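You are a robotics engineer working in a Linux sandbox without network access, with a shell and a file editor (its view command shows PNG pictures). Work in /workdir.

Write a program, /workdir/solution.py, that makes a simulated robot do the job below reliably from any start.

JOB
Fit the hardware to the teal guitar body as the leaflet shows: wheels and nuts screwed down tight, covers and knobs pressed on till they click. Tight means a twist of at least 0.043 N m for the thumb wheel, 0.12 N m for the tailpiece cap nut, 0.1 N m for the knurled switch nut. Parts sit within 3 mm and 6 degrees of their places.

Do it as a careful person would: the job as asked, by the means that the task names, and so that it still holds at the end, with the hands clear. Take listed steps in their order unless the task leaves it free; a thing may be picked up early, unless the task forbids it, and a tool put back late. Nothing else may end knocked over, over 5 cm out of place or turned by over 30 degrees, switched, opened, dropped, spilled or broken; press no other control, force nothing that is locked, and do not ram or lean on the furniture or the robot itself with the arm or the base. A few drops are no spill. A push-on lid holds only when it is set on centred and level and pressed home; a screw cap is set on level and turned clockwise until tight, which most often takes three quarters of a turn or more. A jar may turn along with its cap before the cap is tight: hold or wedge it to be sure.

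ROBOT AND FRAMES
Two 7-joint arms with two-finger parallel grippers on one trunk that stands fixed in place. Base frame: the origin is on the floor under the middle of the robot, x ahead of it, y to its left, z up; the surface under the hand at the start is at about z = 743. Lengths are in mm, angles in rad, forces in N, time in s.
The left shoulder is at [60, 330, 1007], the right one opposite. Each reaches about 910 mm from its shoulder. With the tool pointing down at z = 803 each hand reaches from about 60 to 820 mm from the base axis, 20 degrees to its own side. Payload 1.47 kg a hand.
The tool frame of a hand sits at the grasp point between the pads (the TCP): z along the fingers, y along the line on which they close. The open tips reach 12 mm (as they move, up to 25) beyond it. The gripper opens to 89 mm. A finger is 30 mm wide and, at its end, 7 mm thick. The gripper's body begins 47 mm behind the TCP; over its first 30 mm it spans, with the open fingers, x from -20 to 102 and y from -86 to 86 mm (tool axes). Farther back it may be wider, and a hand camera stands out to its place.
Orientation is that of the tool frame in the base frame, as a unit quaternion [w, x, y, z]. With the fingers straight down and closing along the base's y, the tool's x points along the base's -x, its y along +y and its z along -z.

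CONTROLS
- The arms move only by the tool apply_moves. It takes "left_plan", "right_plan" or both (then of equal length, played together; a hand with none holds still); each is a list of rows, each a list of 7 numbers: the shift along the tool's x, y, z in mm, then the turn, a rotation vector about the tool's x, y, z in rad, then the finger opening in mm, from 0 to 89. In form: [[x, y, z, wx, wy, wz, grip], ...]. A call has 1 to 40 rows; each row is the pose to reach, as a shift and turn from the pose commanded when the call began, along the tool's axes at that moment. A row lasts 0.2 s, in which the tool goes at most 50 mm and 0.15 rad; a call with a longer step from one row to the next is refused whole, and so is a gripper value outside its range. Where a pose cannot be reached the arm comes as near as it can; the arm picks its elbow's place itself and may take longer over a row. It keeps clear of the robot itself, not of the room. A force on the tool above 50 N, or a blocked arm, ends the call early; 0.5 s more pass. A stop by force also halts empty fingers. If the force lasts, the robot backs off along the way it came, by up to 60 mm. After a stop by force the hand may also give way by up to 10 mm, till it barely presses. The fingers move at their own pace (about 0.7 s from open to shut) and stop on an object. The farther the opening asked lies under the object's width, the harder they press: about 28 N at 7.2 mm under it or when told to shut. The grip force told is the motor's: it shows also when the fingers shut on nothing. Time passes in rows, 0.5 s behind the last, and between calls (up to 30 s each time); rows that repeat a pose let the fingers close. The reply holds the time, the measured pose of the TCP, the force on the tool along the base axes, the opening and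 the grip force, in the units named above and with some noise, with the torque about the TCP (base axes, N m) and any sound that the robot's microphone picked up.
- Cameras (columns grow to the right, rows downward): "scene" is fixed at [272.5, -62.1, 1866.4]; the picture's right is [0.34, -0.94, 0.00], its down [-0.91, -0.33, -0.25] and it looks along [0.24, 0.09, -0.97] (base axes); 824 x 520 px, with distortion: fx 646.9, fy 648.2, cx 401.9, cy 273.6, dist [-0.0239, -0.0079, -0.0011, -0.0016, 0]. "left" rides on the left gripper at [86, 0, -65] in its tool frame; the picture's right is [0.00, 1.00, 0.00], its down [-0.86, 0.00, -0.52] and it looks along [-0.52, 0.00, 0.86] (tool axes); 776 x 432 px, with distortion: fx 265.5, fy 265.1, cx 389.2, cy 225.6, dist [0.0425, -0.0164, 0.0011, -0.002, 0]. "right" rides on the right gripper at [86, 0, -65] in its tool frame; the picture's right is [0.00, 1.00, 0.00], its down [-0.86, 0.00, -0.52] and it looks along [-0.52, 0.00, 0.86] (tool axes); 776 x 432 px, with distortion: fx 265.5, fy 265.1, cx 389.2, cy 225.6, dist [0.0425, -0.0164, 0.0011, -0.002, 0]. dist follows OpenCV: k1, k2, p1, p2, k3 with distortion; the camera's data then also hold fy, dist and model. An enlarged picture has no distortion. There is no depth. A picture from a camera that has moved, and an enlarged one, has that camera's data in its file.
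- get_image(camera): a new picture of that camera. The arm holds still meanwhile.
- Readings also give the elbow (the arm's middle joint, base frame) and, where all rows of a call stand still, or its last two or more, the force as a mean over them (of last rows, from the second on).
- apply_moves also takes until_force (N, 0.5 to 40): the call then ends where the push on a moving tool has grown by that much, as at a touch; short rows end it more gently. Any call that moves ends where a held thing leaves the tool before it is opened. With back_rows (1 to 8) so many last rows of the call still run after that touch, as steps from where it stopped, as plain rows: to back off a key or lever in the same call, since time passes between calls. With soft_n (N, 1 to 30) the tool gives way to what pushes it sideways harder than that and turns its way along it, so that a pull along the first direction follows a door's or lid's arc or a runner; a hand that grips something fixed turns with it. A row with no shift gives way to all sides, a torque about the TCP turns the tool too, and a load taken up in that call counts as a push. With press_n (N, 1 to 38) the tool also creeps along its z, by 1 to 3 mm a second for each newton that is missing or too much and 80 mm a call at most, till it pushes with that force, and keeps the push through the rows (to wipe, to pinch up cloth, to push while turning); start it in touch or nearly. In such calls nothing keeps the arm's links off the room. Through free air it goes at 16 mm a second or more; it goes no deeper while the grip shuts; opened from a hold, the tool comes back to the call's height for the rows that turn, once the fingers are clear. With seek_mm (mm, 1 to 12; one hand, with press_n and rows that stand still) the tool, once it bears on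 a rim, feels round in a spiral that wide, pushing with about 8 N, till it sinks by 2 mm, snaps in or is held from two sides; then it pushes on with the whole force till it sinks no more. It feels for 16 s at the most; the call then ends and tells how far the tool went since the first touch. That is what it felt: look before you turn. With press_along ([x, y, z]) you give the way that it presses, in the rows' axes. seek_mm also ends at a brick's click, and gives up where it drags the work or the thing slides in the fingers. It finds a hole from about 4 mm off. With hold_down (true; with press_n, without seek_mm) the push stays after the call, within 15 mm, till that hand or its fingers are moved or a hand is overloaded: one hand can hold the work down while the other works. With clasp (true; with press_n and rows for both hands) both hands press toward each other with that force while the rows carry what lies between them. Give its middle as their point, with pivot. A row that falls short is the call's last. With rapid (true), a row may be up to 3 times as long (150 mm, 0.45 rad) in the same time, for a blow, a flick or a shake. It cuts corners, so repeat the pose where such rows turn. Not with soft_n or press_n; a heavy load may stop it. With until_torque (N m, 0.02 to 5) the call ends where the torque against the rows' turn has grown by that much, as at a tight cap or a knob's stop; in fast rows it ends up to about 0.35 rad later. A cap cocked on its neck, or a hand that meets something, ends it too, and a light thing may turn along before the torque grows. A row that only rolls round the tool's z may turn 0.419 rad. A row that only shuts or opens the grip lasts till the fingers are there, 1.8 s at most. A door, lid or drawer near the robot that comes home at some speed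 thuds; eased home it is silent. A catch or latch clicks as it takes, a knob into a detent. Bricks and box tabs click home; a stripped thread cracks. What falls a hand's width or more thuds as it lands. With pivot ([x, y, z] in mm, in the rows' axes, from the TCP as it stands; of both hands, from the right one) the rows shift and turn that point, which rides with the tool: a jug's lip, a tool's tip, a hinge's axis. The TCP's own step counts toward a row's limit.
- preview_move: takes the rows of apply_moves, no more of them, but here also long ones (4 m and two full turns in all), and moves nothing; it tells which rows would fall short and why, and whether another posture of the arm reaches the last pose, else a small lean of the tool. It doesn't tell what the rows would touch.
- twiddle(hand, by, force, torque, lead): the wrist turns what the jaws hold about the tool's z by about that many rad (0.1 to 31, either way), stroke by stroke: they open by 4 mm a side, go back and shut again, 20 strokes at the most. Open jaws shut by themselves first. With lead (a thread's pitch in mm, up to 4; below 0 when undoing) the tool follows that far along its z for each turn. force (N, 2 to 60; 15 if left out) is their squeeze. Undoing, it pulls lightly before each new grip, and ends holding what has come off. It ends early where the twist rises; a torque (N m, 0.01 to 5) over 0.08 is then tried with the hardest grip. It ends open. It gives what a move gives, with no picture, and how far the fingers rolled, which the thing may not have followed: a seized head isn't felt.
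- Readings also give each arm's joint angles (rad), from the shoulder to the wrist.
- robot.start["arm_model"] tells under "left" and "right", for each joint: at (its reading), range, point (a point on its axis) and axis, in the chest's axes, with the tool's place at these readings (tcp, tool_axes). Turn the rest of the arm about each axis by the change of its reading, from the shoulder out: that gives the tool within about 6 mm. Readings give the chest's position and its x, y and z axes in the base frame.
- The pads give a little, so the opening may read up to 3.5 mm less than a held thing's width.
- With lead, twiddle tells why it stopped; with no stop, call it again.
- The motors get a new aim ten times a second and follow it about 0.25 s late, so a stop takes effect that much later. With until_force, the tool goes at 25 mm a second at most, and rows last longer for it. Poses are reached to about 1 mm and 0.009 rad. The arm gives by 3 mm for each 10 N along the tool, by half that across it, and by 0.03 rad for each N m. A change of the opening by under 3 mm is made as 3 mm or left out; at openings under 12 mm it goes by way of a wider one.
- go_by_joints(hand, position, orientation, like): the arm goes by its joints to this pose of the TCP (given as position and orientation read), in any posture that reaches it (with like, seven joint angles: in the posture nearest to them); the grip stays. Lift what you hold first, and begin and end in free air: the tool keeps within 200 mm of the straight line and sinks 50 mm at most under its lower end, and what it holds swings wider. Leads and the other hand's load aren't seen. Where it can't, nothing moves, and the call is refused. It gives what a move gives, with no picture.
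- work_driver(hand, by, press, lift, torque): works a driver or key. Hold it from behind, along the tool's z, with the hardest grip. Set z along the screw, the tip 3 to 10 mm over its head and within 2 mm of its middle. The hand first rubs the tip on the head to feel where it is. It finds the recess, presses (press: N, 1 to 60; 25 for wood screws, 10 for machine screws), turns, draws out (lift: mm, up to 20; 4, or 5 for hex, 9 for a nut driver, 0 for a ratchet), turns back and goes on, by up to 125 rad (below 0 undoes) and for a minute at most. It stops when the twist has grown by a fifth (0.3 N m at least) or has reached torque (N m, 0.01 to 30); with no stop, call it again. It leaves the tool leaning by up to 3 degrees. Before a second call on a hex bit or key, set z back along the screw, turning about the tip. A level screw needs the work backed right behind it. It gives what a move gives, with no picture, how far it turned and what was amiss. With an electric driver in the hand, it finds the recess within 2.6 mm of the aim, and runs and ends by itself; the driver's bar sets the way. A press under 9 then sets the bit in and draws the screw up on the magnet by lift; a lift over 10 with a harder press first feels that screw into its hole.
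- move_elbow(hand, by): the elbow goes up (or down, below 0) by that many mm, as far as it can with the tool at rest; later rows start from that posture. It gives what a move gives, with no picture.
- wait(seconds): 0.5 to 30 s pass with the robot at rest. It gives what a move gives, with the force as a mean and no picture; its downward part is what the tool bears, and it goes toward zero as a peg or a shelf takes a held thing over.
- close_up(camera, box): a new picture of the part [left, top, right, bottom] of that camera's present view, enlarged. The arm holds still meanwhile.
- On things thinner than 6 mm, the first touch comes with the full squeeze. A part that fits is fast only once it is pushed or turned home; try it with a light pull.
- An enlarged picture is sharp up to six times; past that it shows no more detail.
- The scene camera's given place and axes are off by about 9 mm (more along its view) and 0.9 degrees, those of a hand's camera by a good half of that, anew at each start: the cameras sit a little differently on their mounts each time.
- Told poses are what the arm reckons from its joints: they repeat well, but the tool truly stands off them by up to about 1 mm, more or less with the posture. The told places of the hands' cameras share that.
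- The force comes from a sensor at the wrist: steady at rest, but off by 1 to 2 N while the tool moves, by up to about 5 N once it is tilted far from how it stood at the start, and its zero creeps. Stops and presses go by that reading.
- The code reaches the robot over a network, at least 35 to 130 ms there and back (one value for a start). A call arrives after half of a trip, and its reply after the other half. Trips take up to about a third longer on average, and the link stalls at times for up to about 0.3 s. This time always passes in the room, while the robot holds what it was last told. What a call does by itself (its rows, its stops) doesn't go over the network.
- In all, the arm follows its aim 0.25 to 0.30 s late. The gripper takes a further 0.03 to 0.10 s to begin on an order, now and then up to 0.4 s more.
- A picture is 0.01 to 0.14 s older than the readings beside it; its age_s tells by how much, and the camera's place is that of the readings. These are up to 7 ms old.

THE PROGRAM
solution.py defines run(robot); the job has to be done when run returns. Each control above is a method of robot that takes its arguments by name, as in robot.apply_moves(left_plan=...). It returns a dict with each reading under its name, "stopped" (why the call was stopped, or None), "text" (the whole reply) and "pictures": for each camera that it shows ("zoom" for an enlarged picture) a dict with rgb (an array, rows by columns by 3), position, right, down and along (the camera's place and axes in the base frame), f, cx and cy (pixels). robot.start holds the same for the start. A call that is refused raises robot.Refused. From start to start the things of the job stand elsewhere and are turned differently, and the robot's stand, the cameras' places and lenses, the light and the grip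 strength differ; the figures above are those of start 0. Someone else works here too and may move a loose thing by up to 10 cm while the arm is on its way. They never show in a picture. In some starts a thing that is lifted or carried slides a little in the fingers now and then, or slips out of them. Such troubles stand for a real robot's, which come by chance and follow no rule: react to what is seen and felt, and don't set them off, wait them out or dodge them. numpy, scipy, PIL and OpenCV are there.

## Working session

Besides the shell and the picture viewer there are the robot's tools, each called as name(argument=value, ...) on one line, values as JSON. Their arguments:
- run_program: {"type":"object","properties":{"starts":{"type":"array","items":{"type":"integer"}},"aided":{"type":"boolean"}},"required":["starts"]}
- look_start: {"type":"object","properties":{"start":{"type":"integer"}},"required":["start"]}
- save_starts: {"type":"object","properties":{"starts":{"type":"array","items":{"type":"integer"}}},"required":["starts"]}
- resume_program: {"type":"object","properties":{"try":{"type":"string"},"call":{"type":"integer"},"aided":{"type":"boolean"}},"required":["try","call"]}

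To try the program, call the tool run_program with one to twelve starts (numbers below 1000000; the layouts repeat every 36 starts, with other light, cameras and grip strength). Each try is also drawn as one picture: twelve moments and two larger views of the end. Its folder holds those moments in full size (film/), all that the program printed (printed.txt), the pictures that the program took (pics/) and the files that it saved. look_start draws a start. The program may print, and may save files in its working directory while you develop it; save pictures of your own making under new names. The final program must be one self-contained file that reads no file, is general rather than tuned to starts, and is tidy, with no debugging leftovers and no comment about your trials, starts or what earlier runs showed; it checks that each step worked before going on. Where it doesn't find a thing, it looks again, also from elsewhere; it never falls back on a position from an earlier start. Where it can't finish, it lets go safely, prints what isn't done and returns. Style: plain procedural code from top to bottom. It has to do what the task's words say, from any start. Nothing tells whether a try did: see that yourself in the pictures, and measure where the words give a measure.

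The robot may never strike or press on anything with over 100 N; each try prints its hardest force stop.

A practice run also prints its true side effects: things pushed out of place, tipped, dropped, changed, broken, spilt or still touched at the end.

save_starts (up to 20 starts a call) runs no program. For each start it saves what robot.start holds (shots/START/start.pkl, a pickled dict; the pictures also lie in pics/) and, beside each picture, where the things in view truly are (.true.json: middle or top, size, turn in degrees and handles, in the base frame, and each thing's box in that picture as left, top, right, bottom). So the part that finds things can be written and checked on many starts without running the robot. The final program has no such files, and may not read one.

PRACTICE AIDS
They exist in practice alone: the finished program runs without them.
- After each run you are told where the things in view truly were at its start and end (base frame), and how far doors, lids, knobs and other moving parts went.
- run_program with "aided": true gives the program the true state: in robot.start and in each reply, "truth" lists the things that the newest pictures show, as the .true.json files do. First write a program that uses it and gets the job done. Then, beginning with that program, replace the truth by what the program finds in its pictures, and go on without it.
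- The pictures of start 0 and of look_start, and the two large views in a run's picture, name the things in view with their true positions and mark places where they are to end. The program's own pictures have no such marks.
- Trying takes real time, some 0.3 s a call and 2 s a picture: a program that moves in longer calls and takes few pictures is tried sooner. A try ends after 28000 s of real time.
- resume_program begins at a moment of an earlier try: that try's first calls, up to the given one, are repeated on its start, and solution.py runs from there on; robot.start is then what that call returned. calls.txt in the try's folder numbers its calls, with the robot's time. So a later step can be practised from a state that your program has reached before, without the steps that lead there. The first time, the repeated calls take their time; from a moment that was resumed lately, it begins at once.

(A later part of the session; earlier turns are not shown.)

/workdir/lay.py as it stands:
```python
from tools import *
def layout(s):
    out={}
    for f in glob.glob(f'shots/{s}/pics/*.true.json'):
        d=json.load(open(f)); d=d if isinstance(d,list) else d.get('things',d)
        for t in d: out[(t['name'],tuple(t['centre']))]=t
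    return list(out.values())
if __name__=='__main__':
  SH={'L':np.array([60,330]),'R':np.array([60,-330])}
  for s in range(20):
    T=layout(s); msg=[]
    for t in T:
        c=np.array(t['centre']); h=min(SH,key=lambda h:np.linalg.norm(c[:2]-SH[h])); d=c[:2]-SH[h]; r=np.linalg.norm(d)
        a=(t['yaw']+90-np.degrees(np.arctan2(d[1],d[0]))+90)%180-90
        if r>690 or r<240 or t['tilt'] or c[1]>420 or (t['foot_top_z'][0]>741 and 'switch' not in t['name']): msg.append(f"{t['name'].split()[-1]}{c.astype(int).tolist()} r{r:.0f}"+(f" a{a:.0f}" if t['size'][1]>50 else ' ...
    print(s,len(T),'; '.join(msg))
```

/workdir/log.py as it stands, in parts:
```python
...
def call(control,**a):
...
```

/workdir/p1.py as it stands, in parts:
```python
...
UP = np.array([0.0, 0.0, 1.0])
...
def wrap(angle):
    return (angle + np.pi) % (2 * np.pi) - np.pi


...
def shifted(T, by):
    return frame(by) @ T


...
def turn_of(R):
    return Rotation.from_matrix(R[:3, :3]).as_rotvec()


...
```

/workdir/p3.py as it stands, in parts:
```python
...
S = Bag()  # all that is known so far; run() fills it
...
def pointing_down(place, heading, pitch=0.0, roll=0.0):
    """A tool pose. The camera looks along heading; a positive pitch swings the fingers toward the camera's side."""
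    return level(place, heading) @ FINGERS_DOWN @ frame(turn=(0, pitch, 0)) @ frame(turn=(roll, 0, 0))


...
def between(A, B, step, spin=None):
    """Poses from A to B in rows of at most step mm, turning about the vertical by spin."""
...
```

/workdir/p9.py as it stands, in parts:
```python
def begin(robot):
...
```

```bash
cd /workdir && cat p5.py p6.py p7.py p9.py
```

```text
# ---------------------------------------------------------------- finding the parts

PEDESTALS = {"switch ring": 7, "switch nut": 5}  # how high these two stand on the peg board
SMALL = [kind for kind in PARTS if is_round(kind) and kind != "black knob"]
LONG = [kind for kind in PARTS if not is_round(kind)]


def new_part(kind, pose, clearness, on_body=None):
    return Bag(kind=kind, pose=pose, clearness=clearness, on_body=on_body)


def covers(part, place, margin):
    x, y, _ = apply(inv(pose_of(part)), place)
    size = PARTS[part.kind]
    return abs(x) < size.length / 2 + margin and abs(y) < size.width / 2 + margin


def levels_under(kind, T):
    """The heights at which a part may rest there, and whether the ground under it is uneven."""
    at = cells(apply(T, np.c_[footprint(kind, 1), np.zeros(len(footprint(kind)))]))
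    levels = [float(z) for z in np.unique(ground_map()[at[:, 0], at[:, 1]])]
    uneven = len(levels) > 1
    if kind in PEDESTALS and any(abs(z - table_z() - BOARD.height) < 0.5 for z in levels):
        levels.append(table_z() + BOARD.height + PEDESTALS[kind])
    return levels, uneven


def slack_of(kind, T):
    """How far a lying part may be from a level pose on the ground."""
    spin = 1e-4 if is_round(kind) else 0.1
    if levels_under(kind, T)[1]:
        return 5, 5, 2.5, 0.12, 0.12, spin
    return 5, 5, 0.6, 0.004, 0.004, spin


def sightings(view, kind, near, radius):
    """The ways in which a part of this kind could lie near that pose in a close-up, as (agreement, pose)."""
    size, found = PARTS[kind], []
    yaws = [0] if is_round(kind) else yaw_of(near) + np.arange(-0.3, 0.31, 0.03)
    (x, y, _), half = near[:3, 3], radius + size.length / 2 + size.height + 4
    for z in levels_under(kind, near)[0]:
        flat = flattened(view, z, (x - half, x + half, y - half, y + half), 0.5 if is_round(kind) else 0.7)
        for _, T in candidates(flat, size.shape, size.face, yaws, 2, 0.15):
            if apart(T, near) < radius:
                T = fit([view], size.shape, T, slack_of(kind, T), (1.5, 1, 0.8, 0.6, 0.5, 0.4))
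                share, count = agreement(view, size.shape, T)
                found.append((share * min(1, count / 20), T))
    return found


def knob_kind(view, T):
    red, _, blue = colour_at(view, T, np.c_[circle(10.5), np.full(32, 13.5)])
    return "gold knob" if (red - blue) / (red + blue + 20) > 0.38 else "black knob"


def examine(hand, kinds, near):
    """Take a close-up of a spot and tell what part, of these kinds, lies there; or None."""
    view = look(hand, corners_of(kinds[0], near, 14))
    found = [(share, kind, T) for kind in kinds for share, T in sightings(view, kind, near, 16)]
    share, kind, T = max(found, key=lambda one: one[0], default=(0, None, None))
    if share < 0.53:
        return None
    return new_part(knob_kind(view, T) if "knob" in kind else kind, T, share)


def spots_in(view):
    """Where a wide picture may show a part, as (kinds, pose): long parts first, and the likeliest first."""
    (x, y, z), spots = view.camera[:3, 3], []
    reach = 1.1 * (z - table_z())
    box = (max(x - reach, 150), min(x + reach, 920), max(y - reach, -560), min(y + reach, S.wall - 20))
    ground = ground_map()
    for height in (table_z(), S.body[2, 3]):
        flat = flattened(view, height, box, 1.2)
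        for kind in LONG + SMALL:
            size = PARTS[kind]
            yaws = [0] if is_round(kind) else np.arange(0, np.pi, 0.07)
            for score, T in candidates(flat, size.shape, size.face, yaws, 20, 0.48 if is_round(kind) else 0.4):
                if abs(ground[tuple(cells(T[:3, 3]))] - height) < 20:
                    spots.append((is_round(kind), -score, kind, T))
    spots.sort(key=lambda spot: spot[:2])
    return [(SMALL if small else [kind] + [k for k in LONG if k != kind], T) for small, _, kind, T in spots]


def explained(T):
    """Whether something known accounts for what shows at this spot."""
    place = T[:3, 3]
    if any(covers(part, place, 5) for part in S.loose + S.fitted):
        return True
    if S.leaflet is not None:
        x, y, _ = apply(inv(S.leaflet), place)
        if x > 0 and abs(y) < LEAFLET.width / 2:
            return True
    on_body = apply(inv(S.body), place)
    return on_body[2] > -20 and any(norm(on_body[:2] - at) < 9 for at in FITTINGS)


def still_loose(kind):
    """How many parts of this kind must be lying about."""
    taken = S.fitted + [part for part in S.held.values() if part is not None]
    return sum(step.kind == kind for step in STEPS) - sum(part.kind == kind for part in taken)


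def forget(part):
    S.loose = [other for other in S.loose if other is not part]


def survey(hand):
    """Note the surroundings and every loose part that the hand's camera sees from where it is."""
    view = look(hand)
    S.board = S.board if (board := find_board(view)) is None else board
    clearness, leaflet = find_leaflet(view)
    if clearness > max(0.4, S.leaflet_clearness):
        S.leaflet, S.leaflet_clearness = leaflet, clearness
    examined = []
    for kinds, T in spots_in(view):
        if not explained(T) and not any(kinds[0] in same and apart(T, other) < 14 for same, other in examined):
            examined.append((kinds, T))
            part = examine(hand, kinds, T)
            if part is not None and not any(covers(other, part.pose[:3, 3], 0) for other in S.loose + S.fitted):
                S.loose.append(part)
    for kind in PARTS:
        alike = sorted((part for part in S.loose if part.kind == kind), key=lambda part: -part.clearness)
        for part in alike[still_loose(kind):]:
            forget(part)
    return view


VIEWPOINTS = {"right": [(430, -170), (620, -200), (620, 20)], "left": [(640, 150), (650, 310), (450, 300)]}


def survey_from(hand, x, y, z=1010):
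    use(hand)
    travel(hand, any_heading(hand, (x, y, z), pitch=0.3), opening=89)
    play(hand, [S.tool[hand]] * 2)
    return survey(hand)


# ---------------------------------------------------------------- taking a part

def grip_pose(kind, turn, pitch, roll, tips):
    """The tool in the part's frame. A pitched hand takes the part near the low corner of its pads."""
    T = pointing_down((0, 0, 0), turn, pitch, roll)
    return shifted(T, tips * UP - apply(T, (-np.clip(30 * pitch, -7, 7), 0, tip_reach(GRIPS[kind].width))))


def turns_of(kind):
    """Turns about its own axis that leave a part looking the same."""
    return np.arange(0, 2 * np.pi, np.pi / 12 if is_round(kind) else np.pi)


def strain(hand, T, rise):
    """What it costs the arm to work at T and up to rise above it; None if it cannot."""
    angle = wrist_angle(hand, T)
    if abs(angle) > 2.5 or not within_reach(hand, T) or not within_reach(hand, shifted(T, rise * UP), spare=10):
        return None
    return 4 * abs(angle + 0.4 * (hand == "left"))


def seat_turns(hand, step, in_hand, heights):
    """The turns at which the hand can bring the part to its seat, as (cost, turn), the best first."""
    points, found = gripper_points(GRIPS[step.kind].width + 8), []
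    for turn in turns_of(step.kind):
        T = S.body @ level((*step.at, step.taken - 0.5), turn) @ inv(in_hand)
        cost = strain(hand, T, step.entry + 30 - step.taken)
        if cost is not None and headroom(heights, T, points) > 0.3:
            found.append((cost, turn))
    return sorted(found)


def grasps(hand, part, step):
    """The ways for this hand to take the part so that it can also seat it, the best first."""
    grip, T, found = GRIPS[part.kind], pose_of(part), []
    heights = obstacle_map(without=part)
    maps = {margin: widened(heights, margin) for margin in (1, 2, 4, 7)}
    choices = [(maps[margin], grip.width + gap, np.r_[gripper_points(grip.width + gap), gripper_points(grip.width)], cost)
               for margin, gap, cost in ((7, 14, 0), (4, 12, 6), (2, 8, 16), (1, 5, 40))]
    for pitch in (0, 0.15, -0.15, 0.3, -0.3, 0.45, -0.45, 0.6, -0.6):
        if sum(grasp.cost < 150 * abs(pitch) for grasp in found) > 5:
            break
        seats = seat_turns(hand, step, inv(grip_pose(part.kind, 0, pitch, 0, grip.low + 1)), maps[2])
        for turn in turns_of(part.kind) if seats else []:
            for roll in (0,) if is_round(part.kind) else (0, 0.12, -0.12, 0.24, -0.24):
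                tool = T @ grip_pose(part.kind, turn, pitch, roll, grip.low)
                cost = strain(hand, tool, 70)
                for heights, opening, points, tightness in choices if cost is not None else []:
                    rise = max(0, 0.8 - headroom(heights, tool, points))
                    if rise <= grip.high - grip.low:
                        found.append(Bag(cost=cost + seats[0][0] + 150 * abs(pitch) + 400 * abs(roll) + tightness + 5 * rise,
                                         turn=turn, pitch=pitch, opening=round(opening + 25 * abs(roll), 1),
                                         tool=grip_pose(part.kind, turn, pitch, roll, grip.low + rise)))
    found.sort(key=lambda grasp: grasp.cost)
    return list({(grasp.turn, grasp.pitch): grasp for grasp in found[::-1]}.values()) and found


def above(part, grasp, gap):
    """The grasp's tool pose, drawn up till the finger tips are gap above the part."""
    return shifted(pose_of(part) @ grasp.tool, (PARTS[part.kind].height - GRIPS[part.kind].low + gap) * UP)


def see_again(hand, part, radius):
    """Correct a loose part's pose from close by, and tell by how much. A part that is gone is forgotten."""
    before = part.pose
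    view = look(hand, corners_of(part.kind, before, radius))
    share, T = max(sightings(view, part.kind, before, radius), key=lambda one: one[0], default=(0, None))
    if share < 0.5 or ("knob" in part.kind and knob_kind(view, T) != part.kind):
        forget(part)
        raise Setback(f"the {part.kind} is not where it was")
    part.pose, part.clearness = T, max(share, part.clearness)
    change = inv(before) @ T
    return norm(change[:3, 3]) + 50 * norm(turn_of(change))


def approach(part, step):
    """Bring the hand that suits best above the part. Tells the hand and its grasp."""
    options = {hand: grasps(hand, part, step) for hand in HANDS}
    able = [hand for hand in HANDS if options[hand]]
    for hand in sorted(able, key=lambda hand: options[hand][0].cost + 12 * (hand == "left")):
        use(hand)
        best = {}
        for grasp in options[hand]:
            best.setdefault((grasp.turn, grasp.pitch), grasp)
        best = list(best.values())[:10]
        try:
            grasp = best[travel(hand, [above(part, grasp, 40) for grasp in best], opening=best[0].opening + 10)]
        except NoWay:
            continue
        return hand, grasp
    raise Setback(f"no hand can get at the {part.kind}")


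def take(part, step):
    """Pick the part up. Tells with which hand."""
    grip = GRIPS[part.kind]
    for _ in range(3):
        hand, grasp = approach(part, step)
        if see_again(hand, part, 14) < 7:
            break
    S.opening[hand] = grasp.opening
    settle_on(hand, above(part, grasp, 4), within=1)
    if see_again(hand, part, 7) > 5:
        raise Setback(f"the {part.kind} has moved")
    settle_on(hand, above(part, grasp, 2))
    goal = part.pose @ grasp.tool
    if lower(hand, goal, step=2):
        short = S.tool[hand][2, 3] - goal[2, 3]
        move(hand, shifted(S.tool[hand], 1.2 * UP), rest=1)
        if short > grip.high - grip.low:
            raise Setback(f"a finger met something beside the {part.kind}")
    set_opening(hand, round(grip.width - 8, 1))
    play(hand, [S.tool[hand]] * 2)
    if abs(width(hand) - grip.width + 0.5) > 2.5:
        raise Setback(f"the fingers shut to {width(hand):.1f} mm, which is not the {part.kind}")
    in_hand = inv(grip_pose(part.kind, 0, grasp.pitch, 0, 0))
    in_hand[:3, 3] = apply(inv(S.tool[hand]), part.pose[:3, 3]) * (1, 0, 1)
    forget(part)
    S.held[hand], S.in_hand[hand] = part, in_hand
    if move(hand, shifted(S.tool[hand], 20 * UP), step=5)["stopped"]:
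        raise Setback(f"the {part.kind} did not come up")
    return hand


# ---------------------------------------------------------------- seating a part

def see_body(hand):
    """Correct the body's pose from a wide picture; tell by how much it is off at the worst."""
    view, shape = look(hand), body_shape()
    view.blockers += held_solids(hand)
    T = fit([view], shape, S.body, (3, 3, 2, 0.006, 0.006, 0.02), (4, 3, 2, 1.5, 1, 0.8))
    if agreement(view, shape, T)[0] < 0.6:
        T = body_in(view)
        if T is None:
            S.body_lost = True
            raise Setback("the guitar body is not where it was")
    change, S.body = inv(S.body) @ T, T
    return norm(change[:2, 3]) + 150 * abs(yaw_of(change))


def held_solids(hand):
    part = S.held[hand]
    if part is None:
        return []
    size = PARTS[part.kind]
    hull = loft(footprint(part.kind, 0.8), [(1, -0.8), (1, size.height + 0.5)], spacing=99)
    return carried(hull, S.tool[hand] @ S.in_hand[hand]).solids


def see_in_hand(hand, view):
    """Correct the held part's pose in the fingers. It may have slid or tipped between the pads."""
    kind = S.held[hand].kind
    shape, spin = PARTS[kind].shape, 1e-4 if is_round(kind) else 0.02
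    expected = view.tool @ S.in_hand[hand]
    T = fit([view], shape, expected, (2, 0.6, 0.4, 0.01, 0.03, spin), (1.2, 1, 0.8, 0.6, 0.5, 0.4))
    share = agreement(view, shape, T)[0]
    if share < 0.55 or apart(T, expected) > 1.2:
        found = [(share, T)]
        for z in (0, -3, -6, 3):
            nearby = np.array([expected @ frame((x, 0, z), (0, tip, 0)) for x in np.arange(-12, 12.1, 0.4)
                               for tip in np.arange(-0.4, 0.41, 0.05)])
            T = fit([view], shape, best_of(view, shape, nearby, 2), (3, 0.6, 3, 0.03, 0.1, spin), (1.2, 1, 0.8, 0.6, 0.5, 0.4))
            found.append((agreement(view, shape, T)[0], T))
        share, T = max(found, key=lambda one: one[0])
    if share < 0.45:
        raise Setback(f"the {kind} does not sit in the fingers as it should")
    S.in_hand[hand] = inv(view.tool) @ T


def aim(hand, step):
    """Measure the held part and its seat in one close-up."""
    seat = S.body @ level((*step.at, 0), yaw_of(inv(S.body) @ S.tool[hand] @ S.in_hand[hand]))
    view = look(hand, np.r_[corners_of(step.kind, S.tool[hand] @ S.in_hand[hand], 5), corners_of(step.kind, seat, 3)])
    see_in_hand(hand, view)
    view.blockers += held_solids(hand)
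    S.body = fit([view], body_shape(), S.body, (0.6, 0.6, 0.1, 2e-4, 2e-4, 2e-4), (1, 0.8, 0.6, 0.5))


def over_seat(hand, step, turn, z, off=(0, 0)):
    """The tool pose that holds the part's underside z above the body at its seat."""
    return S.body @ level((*np.add(step.at, off), z), turn) @ inv(S.in_hand[hand])


def held_height(hand):
    return apply(inv(S.body), (S.tool[hand] @ S.in_hand[hand])[:3, 3])[2]


def bring(hand, step):
    """Carry the part to above its seat. Tells how it is turned there."""
    for _ in range(3):
        turns = [turn for _, turn in seat_turns(hand, step, S.in_hand[hand], widened(obstacle_map(), 2))][:10]
        turn = turns[travel(hand, [over_seat(hand, step, turn, step.entry + 14) for turn in turns])]
        play(hand, [S.tool[hand]] * 2)
        if see_body(hand) < 8:
            return turn
    raise Setback("the guitar body does not lie still")


def ease_down(hand, step, turn):
    """Lower the part on its seat, which guides it. Tells whether the seat has taken it."""
    points, heights = gripper_points(GRIPS[step.kind].width + 8), obstacle_map()
    for _ in range(4):
        before = held_height(hand)
        depth = min(before - step.home + 2, headroom(heights, S.tool[hand], points) - 0.5)
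        touched = lower(hand, shifted(S.tool[hand], -depth * UP), force=3.5, step=2)
        play(hand, [S.tool[hand]])
        if not touched or held_height(hand) < step.home + 0.7 or before - held_height(hand) < 0.8:
            break
    return held_height(hand) < step.taken


NUDGES = [(0, 0), (0, 0), (0.5, 0), (-0.5, 0), (0, 0.5), (0, -0.5), (0.9, 0), (-0.9, 0)]


def seat(hand, step):
    """Set the held part on its seat, press it till it clicks if it is of that sort, and let go."""
    turn = bring(hand, step)
    aim(hand, step)
    for nudge in NUDGES:
        settle_on(hand, over_seat(hand, step, turn, step.entry + 4))
        aim(hand, step)
        settle_on(hand, over_seat(hand, step, turn, step.entry + 1.5, nudge), within=0.35)
        if ease_down(hand, step, turn):
            break
        move(hand, shifted(S.tool[hand], (step.entry + 4 - held_height(hand)) * UP), step=3)
    else:
        raise Setback(f"the {step.kind} does not go on")
    clicked = step.clicks and press(hand)
    let_go(hand)
    return clicked


def press(hand):
    """Press straight down, harder and harder, till a click is heard. Tells whether it was."""
    start = S.tool[hand]
    for force in (15, 25, 34):
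        reply = play(hand, [S.tool[hand]] * 6, press_n=force, press_along=[float(k) for k in -S.tool[hand][2, :3]])
        if "snap" in reply["text"] or "click" in reply["text"]:
            return True
        if reply["stopped"] or start[2, 3] - S.tool[hand][2, 3] > 12:
            break
    return False


def let_go(hand):
    kind = S.held[hand].kind
    S.held[hand] = None
    set_opening(hand, round(GRIPS[kind].width + 8, 1))
    move(hand, shifted(S.tool[hand], 35 * UP), step=8)


# ---------------------------------------------------------------- checking and making fast

def hand_over(step, z, opening, hand=None):
    """Bring a hand upright over the seat, its finger tips z above the body. Tells which hand."""
    for hand in sorted(HANDS, key=lambda one: S.tool[one][2, 3]):
        place = apply(S.body, (*step.at, z + tip_reach(opening)))
        goals = [pointing_down(place, yaw_of(S.body) + turn) for turn in turns_of(step.kind)]
        goals = [T for T in goals if strain(hand, shifted(T, -z * UP), z) is not None]
        goals.sort(key=lambda T: strain(hand, T, 0) + 3 * abs(wrap(yaw_of(T) - yaw_of(S.tool[hand]))))
        if goals:
            use(hand)
            try:
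                travel(hand, goals[:8], opening=opening)
            except NoWay:
                continue
            play(hand, [S.tool[hand]] * 2)
            return hand
    raise Setback(f"no hand gets over the seat of the {step.kind}")


def inspect(step):
    """Look at a seat. Tells the hand, and the part's pose on the body if the part is on that seat."""
    size = PARTS[step.kind]
    for _ in range(3):
        hand = hand_over(step, max(step.entry, step.taken + size.height) + 15, min(size.width + 30, 89))
        if see_body(hand) < 8:
            break
    seat_pose = S.body @ frame((*step.at, step.home))
    view = look(hand, np.r_[corners_of(step.kind, seat_pose, 8), corners_of(step.kind, shifted(seat_pose, 10 * UP), 8)])
    found = []
    for rise in np.arange(0, min(step.entry, step.taken + 6) - step.home + 0.1, 1.5):
        spin = 1e-4 if is_round(step.kind) else 0.02
        T = fit([view], size.shape, seat_pose @ frame(rise * UP), (0.15, 0.15, 2, 0.03, 0.03, spin), (1.2, 1, 0.8, 0.6, 0.5, 0.4))
        found.append((agreement(view, size.shape, T)[0], T))
    share, T = max(found, key=lambda one: one[0])
    S.last_share = share
    return hand, inv(S.body) @ T if share > 0.5 else None


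def is_home(step, T):
    return T is not None and abs(T[2, 3] - step.home) < 1.2 and tilt_of(T) < 0.06


def screw(hand, step, T):
    """Turn the part that sits on its thread at T till it is tight. Tells whether the twist rose as asked."""
    grip, thread = GRIPS[step.kind], step.thread
    S.opening[hand] = round(grip.width + 8, 1)
    heading = yaw_of(S.tool[hand])
    z = T[2, 3] + thread.tips + tip_reach(grip.width)
    settle_on(hand, pointing_down(apply(S.body, (*step.at, z + PARTS[step.kind].height + 2)), heading))
    if lower(hand, pointing_down(apply(S.body, (*step.at, z)), heading), step=2):
        raise Setback(f"a finger met something beside the {step.kind}")
    lowest, tight = step.home + thread.tips + tip_reach(grip.width) - 0.5, False
    for _ in range(10):
        reply = call("twiddle", hand=hand, by=2 * np.pi, force=15, torque=thread.torque, lead=thread.lead)
        tight = "rose to the torque" in reply["text"]
        if tight or reply["stopped"]:
            break
        z = max(lowest, apply(inv(S.body), S.tool[hand][:3, 3])[2])
        settle_on(hand, pointing_down(apply(S.body, (*step.at, z)), heading))
    move(hand, shifted(S.tool[hand], 35 * UP), step=8)
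    return tight


def begin(robot):
    start = robot.start
    S.robot, S.readings, S.arm_model = robot, start, start["arm_model"]
    S.chest = frame(start["chest position"], turn_of(np.transpose(start["chest axes"])))
    S.tool = {hand: tool_in(start, hand) for hand in HANDS}
    S.opening = {hand: 89 for hand in HANDS}
    S.held = {hand: None for hand in HANDS}
    S.in_hand = {}
    S.lens = {hand: view_of(start["pictures"][hand]) for hand in HANDS}
    S.told_mount = {hand: inv(S.tool[hand]) @ S.lens[hand].told for hand in HANDS}
    S.mount = {hand: np.eye(4) for hand in HANDS}
    S.body = S.mat = S.board = S.leaflet = None
    S.leaflet_clearness = 0
    S.wall = SHOULDER["left"][1] + 150
    S.loose, S.fitted = [], []
```

```bash
cd /workdir && cat log.py e12.py dv.py t8.py tools.py; ls runs | tail -5; ls runs/020_start0 runs/020_start1; cut -c1-220 runs/020_start0/trace.txt | tail -30
```

```text
import pickle as _pk, time as _tm, inspect as _ins, sys as _sys
LOG=[]; _N=[0]; _TR=[None]; _F=open('trace.txt','w')
def fmt(T): return f"{np.round(T[:3,3],2).tolist()} {np.round(turn_of(T),3).tolist()}"
def note(*a): print(*a,file=_F,flush=True)
def _where():
    f=_sys._getframe(2); out=[]
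    while f and len(out)<4:
        if f.f_code.co_name not in('run','_run','_w','play','move','<module>','_run_code','_run_module_as_main'): out.append(f.f_code.co_name)
        f=f.f_back
    return '<'.join(out)
_call=call
def call(control,**a):
    try: r=_call(control,**a)
    except Exception as e: note('REFUSED',control,e); raise
    _N[0]+=1; w=_where()
    if r.get('truth') is not None: _TR[0]=r['truth']
    for k,p in (r.get('pictures') or {}).items():
        if 'examine' in w and not KEEP_ALL: continue
        p=dict(p); p['rgb']=cv2.imencode('.png',p['rgb'])[1]; p['hand']=a.get('camera'); p['tag']=w; p['n']=_N[0]; p['mount']=S.mount[a['camera']].copy() if a.get('camera') in S.mount else None
        p['r']={k:v for k,v in S.readings.items() if k not in('pictures','text','arm_model','truth')}; p['truth']=r.get('truth'); p['S']=_pk.dumps(_state()); LOG.append(p)
    h=a.get('hand') or a.get('camera') or ('left' if 'left_plan' in a else 'right')
    if control in('get_image','close_up'):
        if 'examine' not in w: note(_N[0],control,h,w)
    else:
        extra=' | '.join(l for l in r['text'].split('\n') if not l.startswith(('left','right','chest','time','hardest','stops so')))
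        note(_N[0],r['time'],control[:7],h[0],w,r[h+'_position'],'F',r[h+'_wrist_force'],'M',r[h+'_wrist_torque'],'w',r[h+'_grip_width'],'j3/7',r[h+'_joint angles'][2],r[h+'_joint angles'][6],'gap',round(wall_gap(*arm_at('left',joint_angles('left'))[:2])),extra)
    return r
KEEP_ALL=False
def _state():
    d={k:v for k,v in S.__dict__.items() if k not in('robot','readings','lens')}
    d['lens']={h:Bag(f=v.f,centre=v.centre,size=v.size) for h,v in S.lens.items()}
    d['readings']={k:v for k,v in S.readings.items() if k not in('pictures','text','arm_model','truth')}
    return d
def checkpoint(tag):
    note('CHECKPOINT',tag,_N[0]); _pk.dump(_state(),open(f'state_{_N[0]}.pkl','wb'))
def restore(robot,path,n):
    S.__dict__.update(_pk.load(open(f'/workdir/{path}/state_{n}.pkl','rb'))); S.robot=robot; _N[0]=n
def dump(): _pk.dump(LOG,open('log.pkl','wb'))
def _trace(name,after):
    f=globals()[name]
    def _w(*a,**k):
        r=f(*a,**k); note('   >',name,after(r,*a,**k)); return r
    globals()[name]=_w
_trace('see_again',lambda r,h,p,rad:f'{p.kind} change {r:.2f} clear {p.clearness:.2f} {fmt(p.pose)}')
_trace('see_body',lambda r,h:f'change {r:.2f} {fmt(S.body)}')
_trace('aim',lambda r,h,st:f'hand {fmt(S.in_hand[h]@FINGERS_DOWN)} body {fmt(S.body)} part-on-body {fmt(inv(S.body)@S.tool[h]@S.in_hand[h])}')
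_trace('ease_down',lambda r,h,st,t:f'{r} {fmt(inv(S.body)@S.tool[h]@S.in_hand[h])}')
_trace('approach',lambda r,p,st:f'{p.kind} {r[0]} cost {r[1].cost:.0f} pitch {r[1].pitch} opening {r[1].opening} {fmt(p.pose)}')
_trace('inspect',lambda r,st:f'{st.kind} share {S.last_share:.2f} {None if r[1] is None else fmt(r[1])} TRUTH '+str([(t['name'][-6:],t['centre'],t.get('yaw'),t.get('tilt'),t.get('foot_top_z')) for t in (_TR[0] or []) if st.kind.split()[-1] in t['name'] and norm(np.array(t['centre'][:2])-apply(S.body,(*st.at,0))[:2])<20]))
def run(robot):
    try: go(robot)
    finally: dump()
def go(robot):
    begin(robot)
    first={h:view_of(robot.start['pictures'][h]) for h in HANDS}
    for h in HANDS: first[h].blockers=finger_solids(S.tool[h],width(h))
    S.body=body_in(first['right'])
    for h in ('right','left'):
        calibrate(h); note(fmt(S.body),fmt(S.mount[h]))
        v=first[h]; v.camera=v.told@S.mount[h]
        if h=='right': S.mat=find_mat(v)
        else: S.wall=find_wall(v)
        for x,y in VIEWPOINTS[h]: survey_from(h,x,y)
    for p in S.loose: note(p.kind,fmt(p.pose),p.clearness)
    work(0)
def work(first):
    for k,step in list(enumerate(STEPS))[first:]:
        checkpoint(f'{k} {step.kind}')
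        part=max((p for p in S.loose if p.kind==step.kind),key=lambda p:p.clearness)
        hand=take(part,step); c=seat(hand,step)
        hand,T=inspect(step); tight=None
        if step.thread:
            tight=screw(hand,step,T); hand,T=inspect(step)
        print(k,step.kind,S.readings['time'],c,tight,None if T is None else fmt(T))
        if T is None: T=frame((*step.at,step.home))
        S.fitted.append(new_part(step.kind,None,1,T))
    park('left'); park('right'); call('get_image',camera='scene')
import pickle, time, sys
from tools import montage
def lite(rgb): return (255*(rgb[:,:,::-1]/255.)**.7).astype(np.uint8).copy()
def draw(v,m,T,img=None,col=(0,255,0)):
    img=lite(v.rgb) if img is None else img
    for u in project(v,apply(T,seen_edges(v,m,T)[:,:3])): cv2.circle(img,(int(u[0]*8),int(u[1]*8)),7,col,-1,cv2.LINE_AA,3)
    return img
def tool_of(r,h):
    w,x,y,z=r[h+'_orientation']; return frame(r[h+'_position'],Rotation.from_quat([x,y,z,w]).as_rotvec())
for f in ('p1','p2','p3','p4','p5','p9','dv'): exec(open(f+'.py').read())
from lay import layout
NAMES={'tailpiece cap nut':'cap nut','knurled switch nut':'switch nut','soapbar pickup':'pickup','soapbar cover':'cover','black knob':'gold knob'}
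rows=[]
for s in (1,13,16):
  L=pickle.load(open(f'runs/019_start{s}/log.pkl','rb')); begin(Bag(start=pickle.load(open(f'shots/{s}/start.pkl','rb')))); TR=layout(s)
  S.__dict__.update(pickle.load(open(f'runs/019_start{s}/state.pkl','rb')))
  for i,p in enumerate(L):
    if 'examine' not in p['tag']: continue
    p['rgb']=cv2.imdecode(p['rgb'],1); v=view_of(p,p['mount']); v.blockers=finger_solids(v.told@inv(p['told_mount']),89)
    ray=v.camera[:3,:3]@np.r_[(v.size/2-v.centre)/v.f,1]; c=v.camera[:3,3]+ray*(747-v.camera[2,3])/ray[2]
    t=min(TR,key=lambda t:norm(c[:2]-t['centre'][:2])); d=norm(c[:2]-t['centre'][:2])
    if d<20:
        kind=NAMES.get(t['name'],t['name']); near=level(t['centre'],np.radians(t['yaw']+90)); res={}
        for k in (SMALL if is_round(kind) else LONG):
            res[k]=max(sightings(v,k,near,16),key=lambda o:o[0],default=(0,near))
        other=max((res[k][0],k) for k in res if k!=kind); T=res[kind][1]
        col=colour_at(v,T,np.c_[circle(10.5),np.full(32,13.5)]) if 'knob' in kind else None
        print(s,i,t['name'][-11:],'f%d d%d'%(v.f,norm(v.camera[:3,3]-c)),'%.2f'%res[kind][0],'| %.2f %s'%other,'z%.1f tilt%.2f'%(T[2,3],tilt_of(T)),'' if col is None else round((col[0]-col[2])/(col[0]+col[2]+20),2))
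    else:
        best=max([(sh,k) for k in SMALL+LONG for y in ([0] if is_round(k) else np.arange(0,3.1,.6)) for sh,T in sightings(v,k,level(c,y),16)],default=(0,''))
        rows.append('%.2f %s'%best)
print(sorted(rows)[-14:],len(rows))
import numpy as np, cv2, pickle, json, glob, os
def montage(imgs, cols, path, scale=1.0):
    h=max(i.shape[0] for i in imgs); w=max(i.shape[1] for i in imgs)
    rows=(len(imgs)+cols-1)//cols
    M=np.zeros((rows*h,cols*w,3),np.uint8)
    for k,i in enumerate(imgs):
        M[(k//cols)*h:(k//cols)*h+i.shape[0],(k%cols)*w:(k%cols)*w+i.shape[1]]=i
    if scale!=1: M=cv2.resize(M,None,fx=scale,fy=scale,interpolation=cv2.INTER_AREA)
    cv2.imwrite(path,M)
019_start13
019_start16
019_start2
020_start0
020_start1
runs/020_start0:
calls.txt
film
film.png
log.pkl
pics
printed.txt
solution.py
state_168.pkl
trace.txt

runs/020_start1:
calls.txt
film
film.png
log.pkl
pics
printed.txt
solution.py
state_152.pkl
state_216.pkl
trace.txt
140 133.4 apply_m l travel<survey_from<go [649.5, 309.6, 1010.7] F [0.2, 0.1, 0.3] M [-0.03, 0.05, 0.0] w 88.8 j3/7 -0.12 -0.009 gap 94 
141 134.4 apply_m l survey_from<go [649.5, 309.6, 1010.6] F [0.3, 0.0, 0.3] M [-0.02, 0.05, 0.01] w 88.8 j3/7 -0.12 -0.01 gap 94 
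142 get_image left look<survey<survey_from<go
153 141.9 apply_m l travel<survey_from<go [449.9, 300.3, 1010.0] F [0.3, -0.2, 0.1] M [0.02, 0.06, 0.02] w 88.8 j3/7 -0.07 0.045 gap 67 
154 142.9 apply_m l survey_from<go [450.3, 300.2, 1010.1] F [0.2, -0.3, 0.3] M [0.03, 0.04, 0.02] w 88.8 j3/7 -0.07 0.044 gap 67 
155 get_image left look<survey<survey_from<go
cover [680.11, -356.61, 741.02] [-0.0, -0.002, 0.196] 0.9961551453536096
pickup [354.82, -322.05, 740.7] [0.0, 0.002, 3.066] 1.0
pickup [492.81, -335.72, 740.61] [0.0, 0.002, 2.937] 0.9935012493672528
thumb wheel [298.47, -66.19, 740.58] [0.0, 0.0, 0.0] 0.8333333333333334
cap nut [760.34, 182.81, 740.51] [0.0, -0.0, 0.0] 1.0
thumb wheel [698.64, 199.7, 740.56] [-0.0, 0.0, -0.0] 0.9089683107921787
cover [557.78, 379.35, 740.69] [-0.001, 0.0, 0.231] 1.0
tailpiece [630.33, 266.31, 740.29] [-0.002, 0.002, 2.218] 0.599167532600198
saddle bridge [675.84, 356.29, 740.42] [0.0, -0.001, 2.861] 0.6422469658776255
black knob [384.59, 290.2, 740.47] [0.0, -0.0, 0.0] 0.784184826194302
switch ring [543.76, 282.44, 755.66] [0.001, 0.0, -0.0] 0.9895347678242474
black knob [322.9, 334.12, 740.46] [0.0, 0.0, -0.0] 0.8357739402056816
switch nut [537.9, 232.76, 753.56] [0.0, 0.0, 0.0] 0.9166786282366941
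gold knob [434.95, 369.82, 740.48] [0.0, -0.0, -0.0] 0.9530179347695126
gold knob [334.24, 270.59, 740.46] [0.0, -0.0, -0.0] 0.9842713340295688
cap nut [392.38, 240.01, 740.5] [-0.0, 0.0, -0.0] 0.93602145643009
CHECKPOINT 0 thumb wheel 168
169 151.8 apply_m l travel<approach<take<work [698.5, 198.9, 813.1] F [0.0, 0.1, 0.4] M [-0.03, 0.01, 0.01] w 42.9 j3/7 0.007 0.459 gap 136 
   > approach thumb wheel left cost 0 pitch 0 opening 32.6 [698.64, 199.7, 740.56] [-0.0, 0.0, -0.0]
170 close_up left look<see_again<take<work
   > see_again thumb wheel change 2.25 clear 0.94 [696.53, 200.27, 740.08] [-0.0, 0.0, 0.0]
171 153.7 apply_m l settle_on<take<work<go [697.6, 200.3, 776.5] F [0.3, 0.0, 0.2] M [-0.02, 0.05, 0.01] w 32.9 j3/7 0.003 0.466 gap 138 
172 154.8 apply_m l settle_on<take<work<go [696.5, 199.8, 775.6] F [0.5, 0.1, 0.4] M [-0.02, 0.07, 0.0] w 32.9 j3/7 0.003 0.466 gap 138 
173 close_up left look<see_again<take<work
```

```bash
cd /workdir && cut -c1-260 runs/020_start1/trace.txt | tail -75
```

```text
195 close_up right look<inspect<work<go
   > inspect thumb wheel share 0.85 [-36.95, 52.93, 3.36] [0.016, 0.009, -0.0] TRUTH [(' wheel', [453.0, -67.0, 792.0], 141.0, 0, [788.0, 795.0])]
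196 208.7 apply_m r settle_on<screw<work<go [454.6, -66.7, 823.8] F [0.0, -0.1, 0.4] M [0.01, 0.0, 0.01] w 26.9 j3/7 -0.056 0.044 gap 42 
197 210.0 apply_m r settle_on<screw<work<go [452.2, -67.7, 823.8] F [0.0, 0.1, 0.3] M [-0.02, 0.0, 0.01] w 26.9 j3/7 -0.058 0.058 gap 42 
198 211.7 apply_m r lower<screw<work<go [452.4, -67.5, 815.0] F [0.4, 0.3, 0.1] M [-0.04, 0.05, 0.01] w 26.9 j3/7 -0.056 0.056 gap 42 
199 238.5 twiddle r screw<work<go [453.3, -68.0, 814.5] F [0.1, 0.5, 0.2] M [-0.06, 0.01, 0.0] w 27.5 j3/7 0.079 0.089 gap 42 fingers rolled: 6.283 | strokes: 4
200 239.8 apply_m r settle_on<screw<work<go [452.5, -67.1, 814.4] F [0.2, -0.4, 0.5] M [0.06, 0.04, 0.0] w 27.5 j3/7 0.08 0.084 gap 42 
201 267.6 twiddle r screw<work<go [453.3, -67.9, 813.9] F [0.1, 0.0, 0.0] M [0.0, 0.01, 0.0] w 27.5 j3/7 0.161 0.103 gap 42 fingers rolled: 6.283 | strokes: 4
202 268.9 apply_m r settle_on<screw<work<go [452.6, -66.9, 814.1] F [0.0, 0.3, 0.1] M [-0.04, 0.0, 0.01] w 27.5 j3/7 0.159 0.106 gap 42 
203 270.2 apply_m r settle_on<screw<work<go [452.7, -68.3, 814.1] F [0.1, 0.7, 0.8] M [-0.1, 0.01, 0.01] w 27.5 j3/7 0.157 0.113 gap 42 
204 271.5 apply_m r settle_on<screw<work<go [452.9, -66.8, 814.0] F [-0.1, 0.4, 0.0] M [-0.07, -0.01, 0.01] w 27.5 j3/7 0.159 0.108 gap 42 
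205 299.3 twiddle r screw<work<go [454.2, -67.3, 813.6] F [-0.3, 0.2, 0.3] M [-0.04, -0.04, 0.0] w 27.5 j3/7 0.204 0.122 gap 42 fingers rolled: 6.283 | strokes: 4
206 300.6 apply_m r settle_on<screw<work<go [451.8, -67.8, 813.6] F [-0.2, 0.1, -0.1] M [-0.01, -0.03, 0.01] w 27.5 j3/7 0.206 0.119 gap 42 
207 301.9 apply_m r settle_on<screw<work<go [453.2, -67.8, 813.7] F [-0.3, 0.3, 0.2] M [-0.03, -0.05, 0.0] w 27.5 j3/7 0.202 0.131 gap 42 
208 303.2 apply_m r settle_on<screw<work<go [452.0, -66.8, 813.7] F [0.2, 0.3, 0.0] M [-0.05, 0.03, 0.0] w 27.5 j3/7 0.208 0.113 gap 42 
209 330.6 twiddle r screw<work<go [453.9, -67.6, 813.3] F [0.2, 0.4, 0.4] M [-0.06, 0.04, 0.02] w 27.5 j3/7 0.232 0.11 gap 42 fingers rolled: 6.283 | strokes: 4
210 331.9 apply_m r settle_on<screw<work<go [452.4, -67.6, 813.1] F [0.2, 0.5, 0.2] M [-0.08, 0.02, 0.01] w 27.5 j3/7 0.229 0.133 gap 42 
211 342.9 twiddle r screw<work<go [452.7, -68.0, 813.1] F [0.3, 0.4, 0.2] M [-0.06, 0.04, 0.01] w 28.0 j3/7 0.216 0.218 gap 42 fingers rolled: 0.017 | strokes: 2 | stopped: the twist at the wrist rose to the torque asked for
212 344.6 apply_m r screw<work<go [453.1, -68.0, 848.6] F [0.1, 0.6, 0.0] M [-0.09, 0.01, 0.01] w 28.0 j3/7 0.227 0.197 gap 42 
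213 345.9 apply_m r travel<hand_over<inspect<work [451.9, -67.0, 841.1] F [0.1, 0.6, 0.7] M [-0.09, 0.0, 0.02] w 48.8 j3/7 0.234 0.115 gap 42 
214 347.0 apply_m r hand_over<inspect<work<go [451.9, -67.1, 841.2] F [0.0, 0.4, 1.0] M [-0.06, 0.0, 0.02] w 48.8 j3/7 0.234 0.117 gap 42 
215 get_image right look<see_body<inspect<work
   > see_body change 0.31 [489.69, -120.29, 784.96] [0.002, -0.006, -0.002]
216 close_up right look<inspect<work<go
   > inspect thumb wheel share 0.87 [-36.95, 52.94, 0.71] [0.011, 0.008, -0.0] TRUTH [(' wheel', [453.0, -67.0, 789.0], 140.0, 0, [785.0, 792.0])]
CHECKPOINT 1 thumb wheel 216
217 350.3 apply_m r travel<approach<take<work [487.2, 178.3, 820.2] F [0.2, 0.4, 0.1] M [-0.06, 0.03, 0.01] w 40.8 j3/7 0.387 -0.532 gap 42 
   > approach thumb wheel right cost 9 pitch 0 opening 30.6 [485.92, 177.2, 748.13] [-0.009, 0.0, 0.0]
218 close_up right look<see_again<take<work
   > see_again thumb wheel change 2.29 clear 0.94 [484.76, 178.03, 747.99] [0.008, -0.002, 0.0]
219 352.4 apply_m r settle_on<take<work<go [485.9, 178.3, 784.0] F [-0.1, 0.5, 0.4] M [-0.07, -0.01, 0.01] w 30.7 j3/7 0.374 -0.518 gap 42 
220 353.7 apply_m r settle_on<take<work<go [484.6, 178.3, 784.3] F [0.0, -0.1, 0.3] M [0.02, -0.01, 0.01] w 30.7 j3/7 0.38 -0.527 gap 42 
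221 close_up right look<see_again<take<work
   > see_again thumb wheel change 1.28 clear 1.00 [484.83, 178.58, 748.55] [0.009, 0.007, 0.0]
222 355.1 apply_m r settle_on<take<work<go [486.2, 178.8, 782.4] F [0.4, 0.4, -0.1] M [-0.06, 0.06, 0.01] w 30.7 j3/7 0.382 -0.529 gap 42 
223 356.5 apply_m r settle_on<take<work<go [484.9, 178.4, 782.5] F [0.1, 0.4, 0.1] M [-0.05, 0.02, 0.0] w 30.7 j3/7 0.379 -0.522 gap 42 
224 358.0 apply_m r lower<take<work<go [484.7, 178.8, 774.8] F [-0.1, 0.6, 0.2] M [-0.08, -0.02, 0.01] w 30.7 j3/7 0.375 -0.52 gap 42 
225 359.8 apply_m r set_opening<take<work<go [484.8, 178.9, 775.1] F [0.4, 0.4, 0.2] M [-0.07, 0.05, 0.01] w 17.6 j3/7 0.375 -0.52 gap 42 
226 360.9 apply_m r take<work<go [484.8, 178.9, 775.1] F [0.3, 0.5, 0.2] M [-0.07, 0.05, 0.01] w 17.6 j3/7 0.375 -0.52 gap 42 
227 362.4 apply_m r take<work<go [485.0, 178.5, 794.9] F [0.2, 0.3, -0.1] M [-0.03, 0.04, 0.0] w 17.6 j3/7 0.382 -0.525 gap 42 
228 365.4 apply_m r travel<bring<seat<work [527.9, -67.8, 845.2] F [-0.1, 0.6, 0.2] M [-0.09, -0.01, 0.01] w 17.6 j3/7 0.202 0.051 gap 42 
229 366.5 apply_m r bring<seat<work<go [527.8, -67.4, 844.9] F [0.0, 0.4, 0.1] M [-0.06, 0.01, 0.01] w 17.6 j3/7 0.202 0.051 gap 42 
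230 get_image right look<see_body<bring<seat
   > see_body change 0.24 [489.62, -120.14, 785.07] [0.002, -0.006, -0.003]
231 close_up right look<aim<seat<work
   > aim hand [0.09, -0.07, 26.55] [0.003, -0.001, 0.0] body [489.68, -120.33, 785.08] [0.002, -0.006, -0.003] part-on-body [36.32, 52.89, 32.64] [-0.013, 0.005, -2.613]
232 368.2 apply_m r settle_on<seat<work<go [529.0, -67.6, 835.0] F [0.2, 0.7, 0.0] M [-0.1, 0.05, 0.01] w 17.6 j3/7 0.197 0.066 gap 42 
233 369.5 apply_m r settle_on<seat<work<go [526.2, -67.3, 835.1] F [0.0, 1.0, 0.0] M [-0.15, 0.01, 0.0] w 17.6 j3/7 0.199 0.063 gap 42 
234 close_up right look<aim<seat<work
   > aim hand [0.1, -0.1, 26.53] [0.006, -0.001, 0.0] body [489.65, -120.56, 785.07] [0.002, -0.006, -0.003] part-on-body [34.83, 52.79, 22.98] [-0.002, 0.002, -2.613]
235 370.9 apply_m r settle_on<seat<work<go [528.3, -67.1, 832.6] F [-0.1, 0.4, -0.1] M [-0.06, -0.01, 0.0] w 17.6 j3/7 0.195 0.072 gap 42 
236 372.2 apply_m r settle_on<seat<work<go [526.1, -67.3, 832.6] F [-0.1, 0.4, 0.1] M [-0.07, -0.02, 0.01] w 17.6 j3/7 0.195 0.072 gap 42 
237 373.5 apply_m r settle_on<seat<work<go [526.7, -68.0, 832.1] F [0.2, 0.2, -0.2] M [-0.03, 0.02, 0.01] w 17.6 j3/7 0.195 0.072 gap 42 
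238 374.7 apply_m r lower<ease_down<seat<work [526.9, -67.8, 831.1] F [0.6, 0.8, 0.6] M [-0.13, 0.06, 0.0] w 17.6 j3/7 0.195 0.072 gap 42 stopped in row 3 (right hand): the force on the tool changed by as much as was asked; the commanded pose now lies on the r
239 375.6 apply_m r ease_down<seat<work<go [526.9, -67.8, 831.1] F [0.4, 0.7, 0.4] M [-0.14, 0.09, 0.0] w 17.6 j3/7 0.195 0.072 gap 42 
240 378.3 apply_m r lower<ease_down<seat<work [528.0, -67.5, 815.6] F [4.7, 3.6, -1.9] M [-0.1, 0.01, 0.01] w 17.6 j3/7 0.19 0.079 gap 42 stopped in row 10 (right hand): the force on the tool changed by as much as was asked; the commanded pose now lies on the 
241 379.2 apply_m r ease_down<seat<work<go [528.0, -67.5, 815.6] F [4.2, 3.3, -1.7] M [-0.06, -0.05, 0.02] w 17.6 j3/7 0.19 0.077 gap 42 
242 380.6 apply_m r lower<ease_down<seat<work [528.0, -67.5, 815.6] F [3.0, 3.0, 0.3] M [-0.1, -0.08, 0.01] w 17.6 j3/7 0.19 0.079 gap 42 stopped in row 3 (right hand): the force on the tool changed by as much as was asked; the commanded pose now lies on the r
243 381.5 apply_m r ease_down<seat<work<go [528.0, -67.5, 815.6] F [3.1, 2.8, 0.4] M [-0.08, -0.06, 0.01] w 17.6 j3/7 0.19 0.079 gap 42 
   > ease_down True [38.59, 53.3, 3.62] [0.004, 0.002, -2.621]
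244 382.6 apply_m r set_opening<let_go<seat<work [526.4, -67.9, 815.3] F [0.1, 1.0, 0.0] M [-0.15, 0.03, 0.01] w 26.9 j3/7 0.19 0.077 gap 42 
245 384.3 apply_m r let_go<seat<work<go [526.8, -67.9, 851.0] F [0.0, 0.5, -0.1] M [-0.06, 0.0, -0.01] w 26.9 j3/7 0.201 0.065 gap 42 
246 385.6 apply_m r travel<hand_over<inspect<work [526.8, -67.9, 841.6] F [0.2, 0.6, -0.1] M [-0.11, 0.03, 0.01] w 48.8 j3/7 0.201 0.058 gap 42 
247 386.7 apply_m r hand_over<inspect<work<go [526.9, -67.9, 841.8] F [0.2, 1.0, -0.1] M [-0.15, 0.03, 0.01] w 48.8 j3/7 0.201 0.058 gap 42 
248 get_image right look<see_body<inspect<work
   > see_body change 0.21 [489.48, -120.55, 784.8] [0.003, -0.008, -0.003]
249 close_up right look<inspect<work<go
   > inspect thumb wheel share 0.90 [37.01, 52.94, 2.91] [0.008, 0.003, -0.0] TRUTH [(' wheel', [527.0, -67.0, 792.0], -82.0, 0, [788.0, 795.0])]
250 388.6 apply_m r settle_on<screw<work<go [527.1, -67.6, 823.6] F [0.9, 0.5, 0.3] M [-0.06, 0.13, 0.0] w 26.9 j3/7 0.195 0.066 gap 42 
251 389.9 apply_m r settle_on<screw<work<go [527.1, -67.5, 823.7] F [0.8, 0.6, 0.3] M [-0.08, 0.11, 0.0] w 26.9 j3/7 0.195 0.066 gap 42 
252 391.4 apply_m r settle_on<screw<work<go [526.0, -67.6, 823.8] F [0.4, 0.6, 0.2] M [-0.08, 0.04, 0.0] w 26.9 j3/7 0.195 0.068 gap 42 
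253 393.1 apply_m r lower<screw<work<go [526.3, -67.6, 814.8] F [0.0, 0.7, 0.6] M [-0.12, 0.0, 0.01] w 26.9 j3/7 0.19 0.079 gap 42 
254 411.7 twiddle r screw<work<go [527.2, -68.0, 814.0] F [0.5, 0.9, 0.3] M [-0.12, 0.08, 0.0] w 27.5 j3/7 -0.475 2.941 gap 42 fingers rolled: 6.283 | strokes: 3
255 414.5 apply_m r settle_on<screw<work<go [526.4, -69.1, 813.5] F [-0.1, 0.2, 0.2] M [-0.02, -0.02, 0.02] w 27.5 j3/7 -1.669 3.056 gap 42 
REFUSED apply_moves row 1 steps farther than a row can; nothing moved
```

```bash
cd /workdir && cat > e13.py <<'EOF'
def go(robot):
    begin(robot); h='right'
    cmd=[pointing_down(S.tool[h][:3,3],0.0)]
    def pl(poses,**o):
        rows=[[*map(float,(inv(cmd[0])@T)[:3,3]),*map(float,turn_of(inv(cmd[0])@T)),30.] for T in poses]
        r=call('apply_moves',**{h+'_plan':rows},**o); cmd[0]=poses[-1]
        d=S.tool[h][:3,3]-cmd[0][:3,3]; return np.round(d,1).tolist(), np.round(1000*turn_of(S.tool[h]@inv(cmd[0]))).astype(int).tolist()
    def rel(d,n,rest=2):
        A=cmd[0]; P=[shifted(A,np.array(d)*(k+1)/n) for k in range(n)]
        return pl(P+[P[-1]]*rest)
    G=pointing_down((500,-100,850),-2.6)
    print(pl(between(cmd[0],G,40,spin=wrap(-2.6))+[G]*2))
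    for ax in (0,1):
        for d,n in ((0.5,1),(1,1),(2,1),(1,5),(2,10),(5,2)):
            out=[]
            for sg in (1,-1,-1,1):
                v=np.zeros(3); v[ax]=sg*d; e=rel(v,n); out.append(e[0][:2])
            print('ax',ax,'d',d,'n',n,out,e[1])
    rng=np.random.default_rng(0)
    for lat in (0,0.5,1,2):
        out=[]
        for k in range(5):
            a=rng.uniform(0,6.28); v=lat*np.array([np.cos(a),np.sin(a),0])
            rel(8*UP,1,0); e=rel(v-8*UP,4); out.append((np.round(v[:2],1).tolist(),e[0]))
        print('desc',lat,out,e[1])
    for lat in (1,2):
        out=[]
        for k in range(5):
            a=rng.uniform(0,6.28); v=lat*np.array([np.cos(a),np.sin(a),0])
            rel(v+8*UP,1,0); e=rel(-8*UP,4); out.append((np.round(v[:2],1).tolist(),e[0]))
        print('up-lat',lat,out,e[1])
EOF
./mk log.py e13.py
```

```text
(no output)
```

run_program(starts=[0], aided=true)

```text
start 0: the program crashed; ended at 0 s after 0 calls; force stops 0; side effects: none; picture: runs/021_start0/film.png
truly, at the start (base frame, mm): saddle bridge middle [675.0, 356.0, 746.0], turned -106.0 degrees; tailpiece middle [629.0, 266.0, 746.0], turned -143.0 degrees; switch ring middle [543.0, 283.0, 756.0], turned -97.0 degrees; soapbar pickup middle [354.0, -321.0, 751.0], turned -94.0 degrees; soapbar pickup middle [491.0, -335.0, 751.0], turned -102.0 degrees; knurled switch nut middle [537.0, 233.0, 756.0], turned -97.0 degrees; soapbar cover middle [556.0, 380.0, 747.0], turned -77.0 degrees; thumb wheel middle [697.0, 200.0, 743.0], turned 56.0 degrees; tailpiece cap nut middle [391.0, 240.0, 747.0], turned 170.0 degrees; soapbar cover middle [678.0, -356.0, 747.0], turned -79.0 degrees; thumb wheel middle [297.0, -65.0, 743.0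], turned -63.0 degrees; tailpiece cap nut middle [759.0, 183.0, 747.0], turned 177.0 degrees; gold knob middle [434.0, 370.0, 747.0], turned 65.0 degrees; black knob middle [383.0, 291.0, 747.0], turned -74.0 degrees; gold knob middle [333.0, 271.0, 747.0], turned -149.0 degrees; black knob middle [322.0, 335.0, 747.0], turned 23.0 degrees
truly, at the end (base frame, mm): saddle bridge middle [675.0, 356.0, 746.0], turned -106.0 degrees; tailpiece middle [629.0, 266.0, 746.0], turned -143.0 degrees; switch ring middle [543.0, 283.0, 756.0], turned -97.0 degrees; soapbar pickup middle [354.0, -321.0, 751.0], turned -94.0 degrees; soapbar pickup middle [491.0, -335.0, 751.0], turned -102.0 degrees; knurled switch nut middle [537.0, 233.0, 756.0], turned -97.0 degrees; soapbar cover middle [556.0, 380.0, 747.0], turned -77.0 degrees; thumb wheel middle [697.0, 200.0, 743.0], turned 56.0 degrees; tailpiece cap nut middle [391.0, 240.0, 747.0], turned 170.0 degrees; soapbar cover middle [678.0, -356.0, 747.0], turned -79.0 degrees; thumb wheel middle [297.0, -65.0, 743.0], turned -63.0 degrees; tailpiece cap nut middle [759.0, 183.0, 747.0], turned 177.0 degrees; gold knob middle [434.0, 370.0, 747.0], turned 65.0 degrees; black knob middle [383.0, 291.0, 747.0], turned -74.0 degrees; gold knob middle [333.0, 271.0, 747.0], turned -149.0 degrees; black knob middle [322.0, 335.0, 747.0], turned 23.0 degrees
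Traceback (most recent call last):
KeyError: 'run'
```

```bash
cd /workdir && head -3 e12.py >> log.py && sed -i 1,3d e12.py && ./mk log.py e13.py && tail -5 log.py | cut -c1-100
```

```text
_trace('approach',lambda r,p,st:f'{p.kind} {r[0]} cost {r[1].cost:.0f} pitch {r[1].pitch} opening {r
_trace('inspect',lambda r,st:f'{st.kind} share {S.last_share:.2f} {None if r[1] is None else fmt(r[1
def run(robot):
    try: go(robot)
    finally: dump()
```

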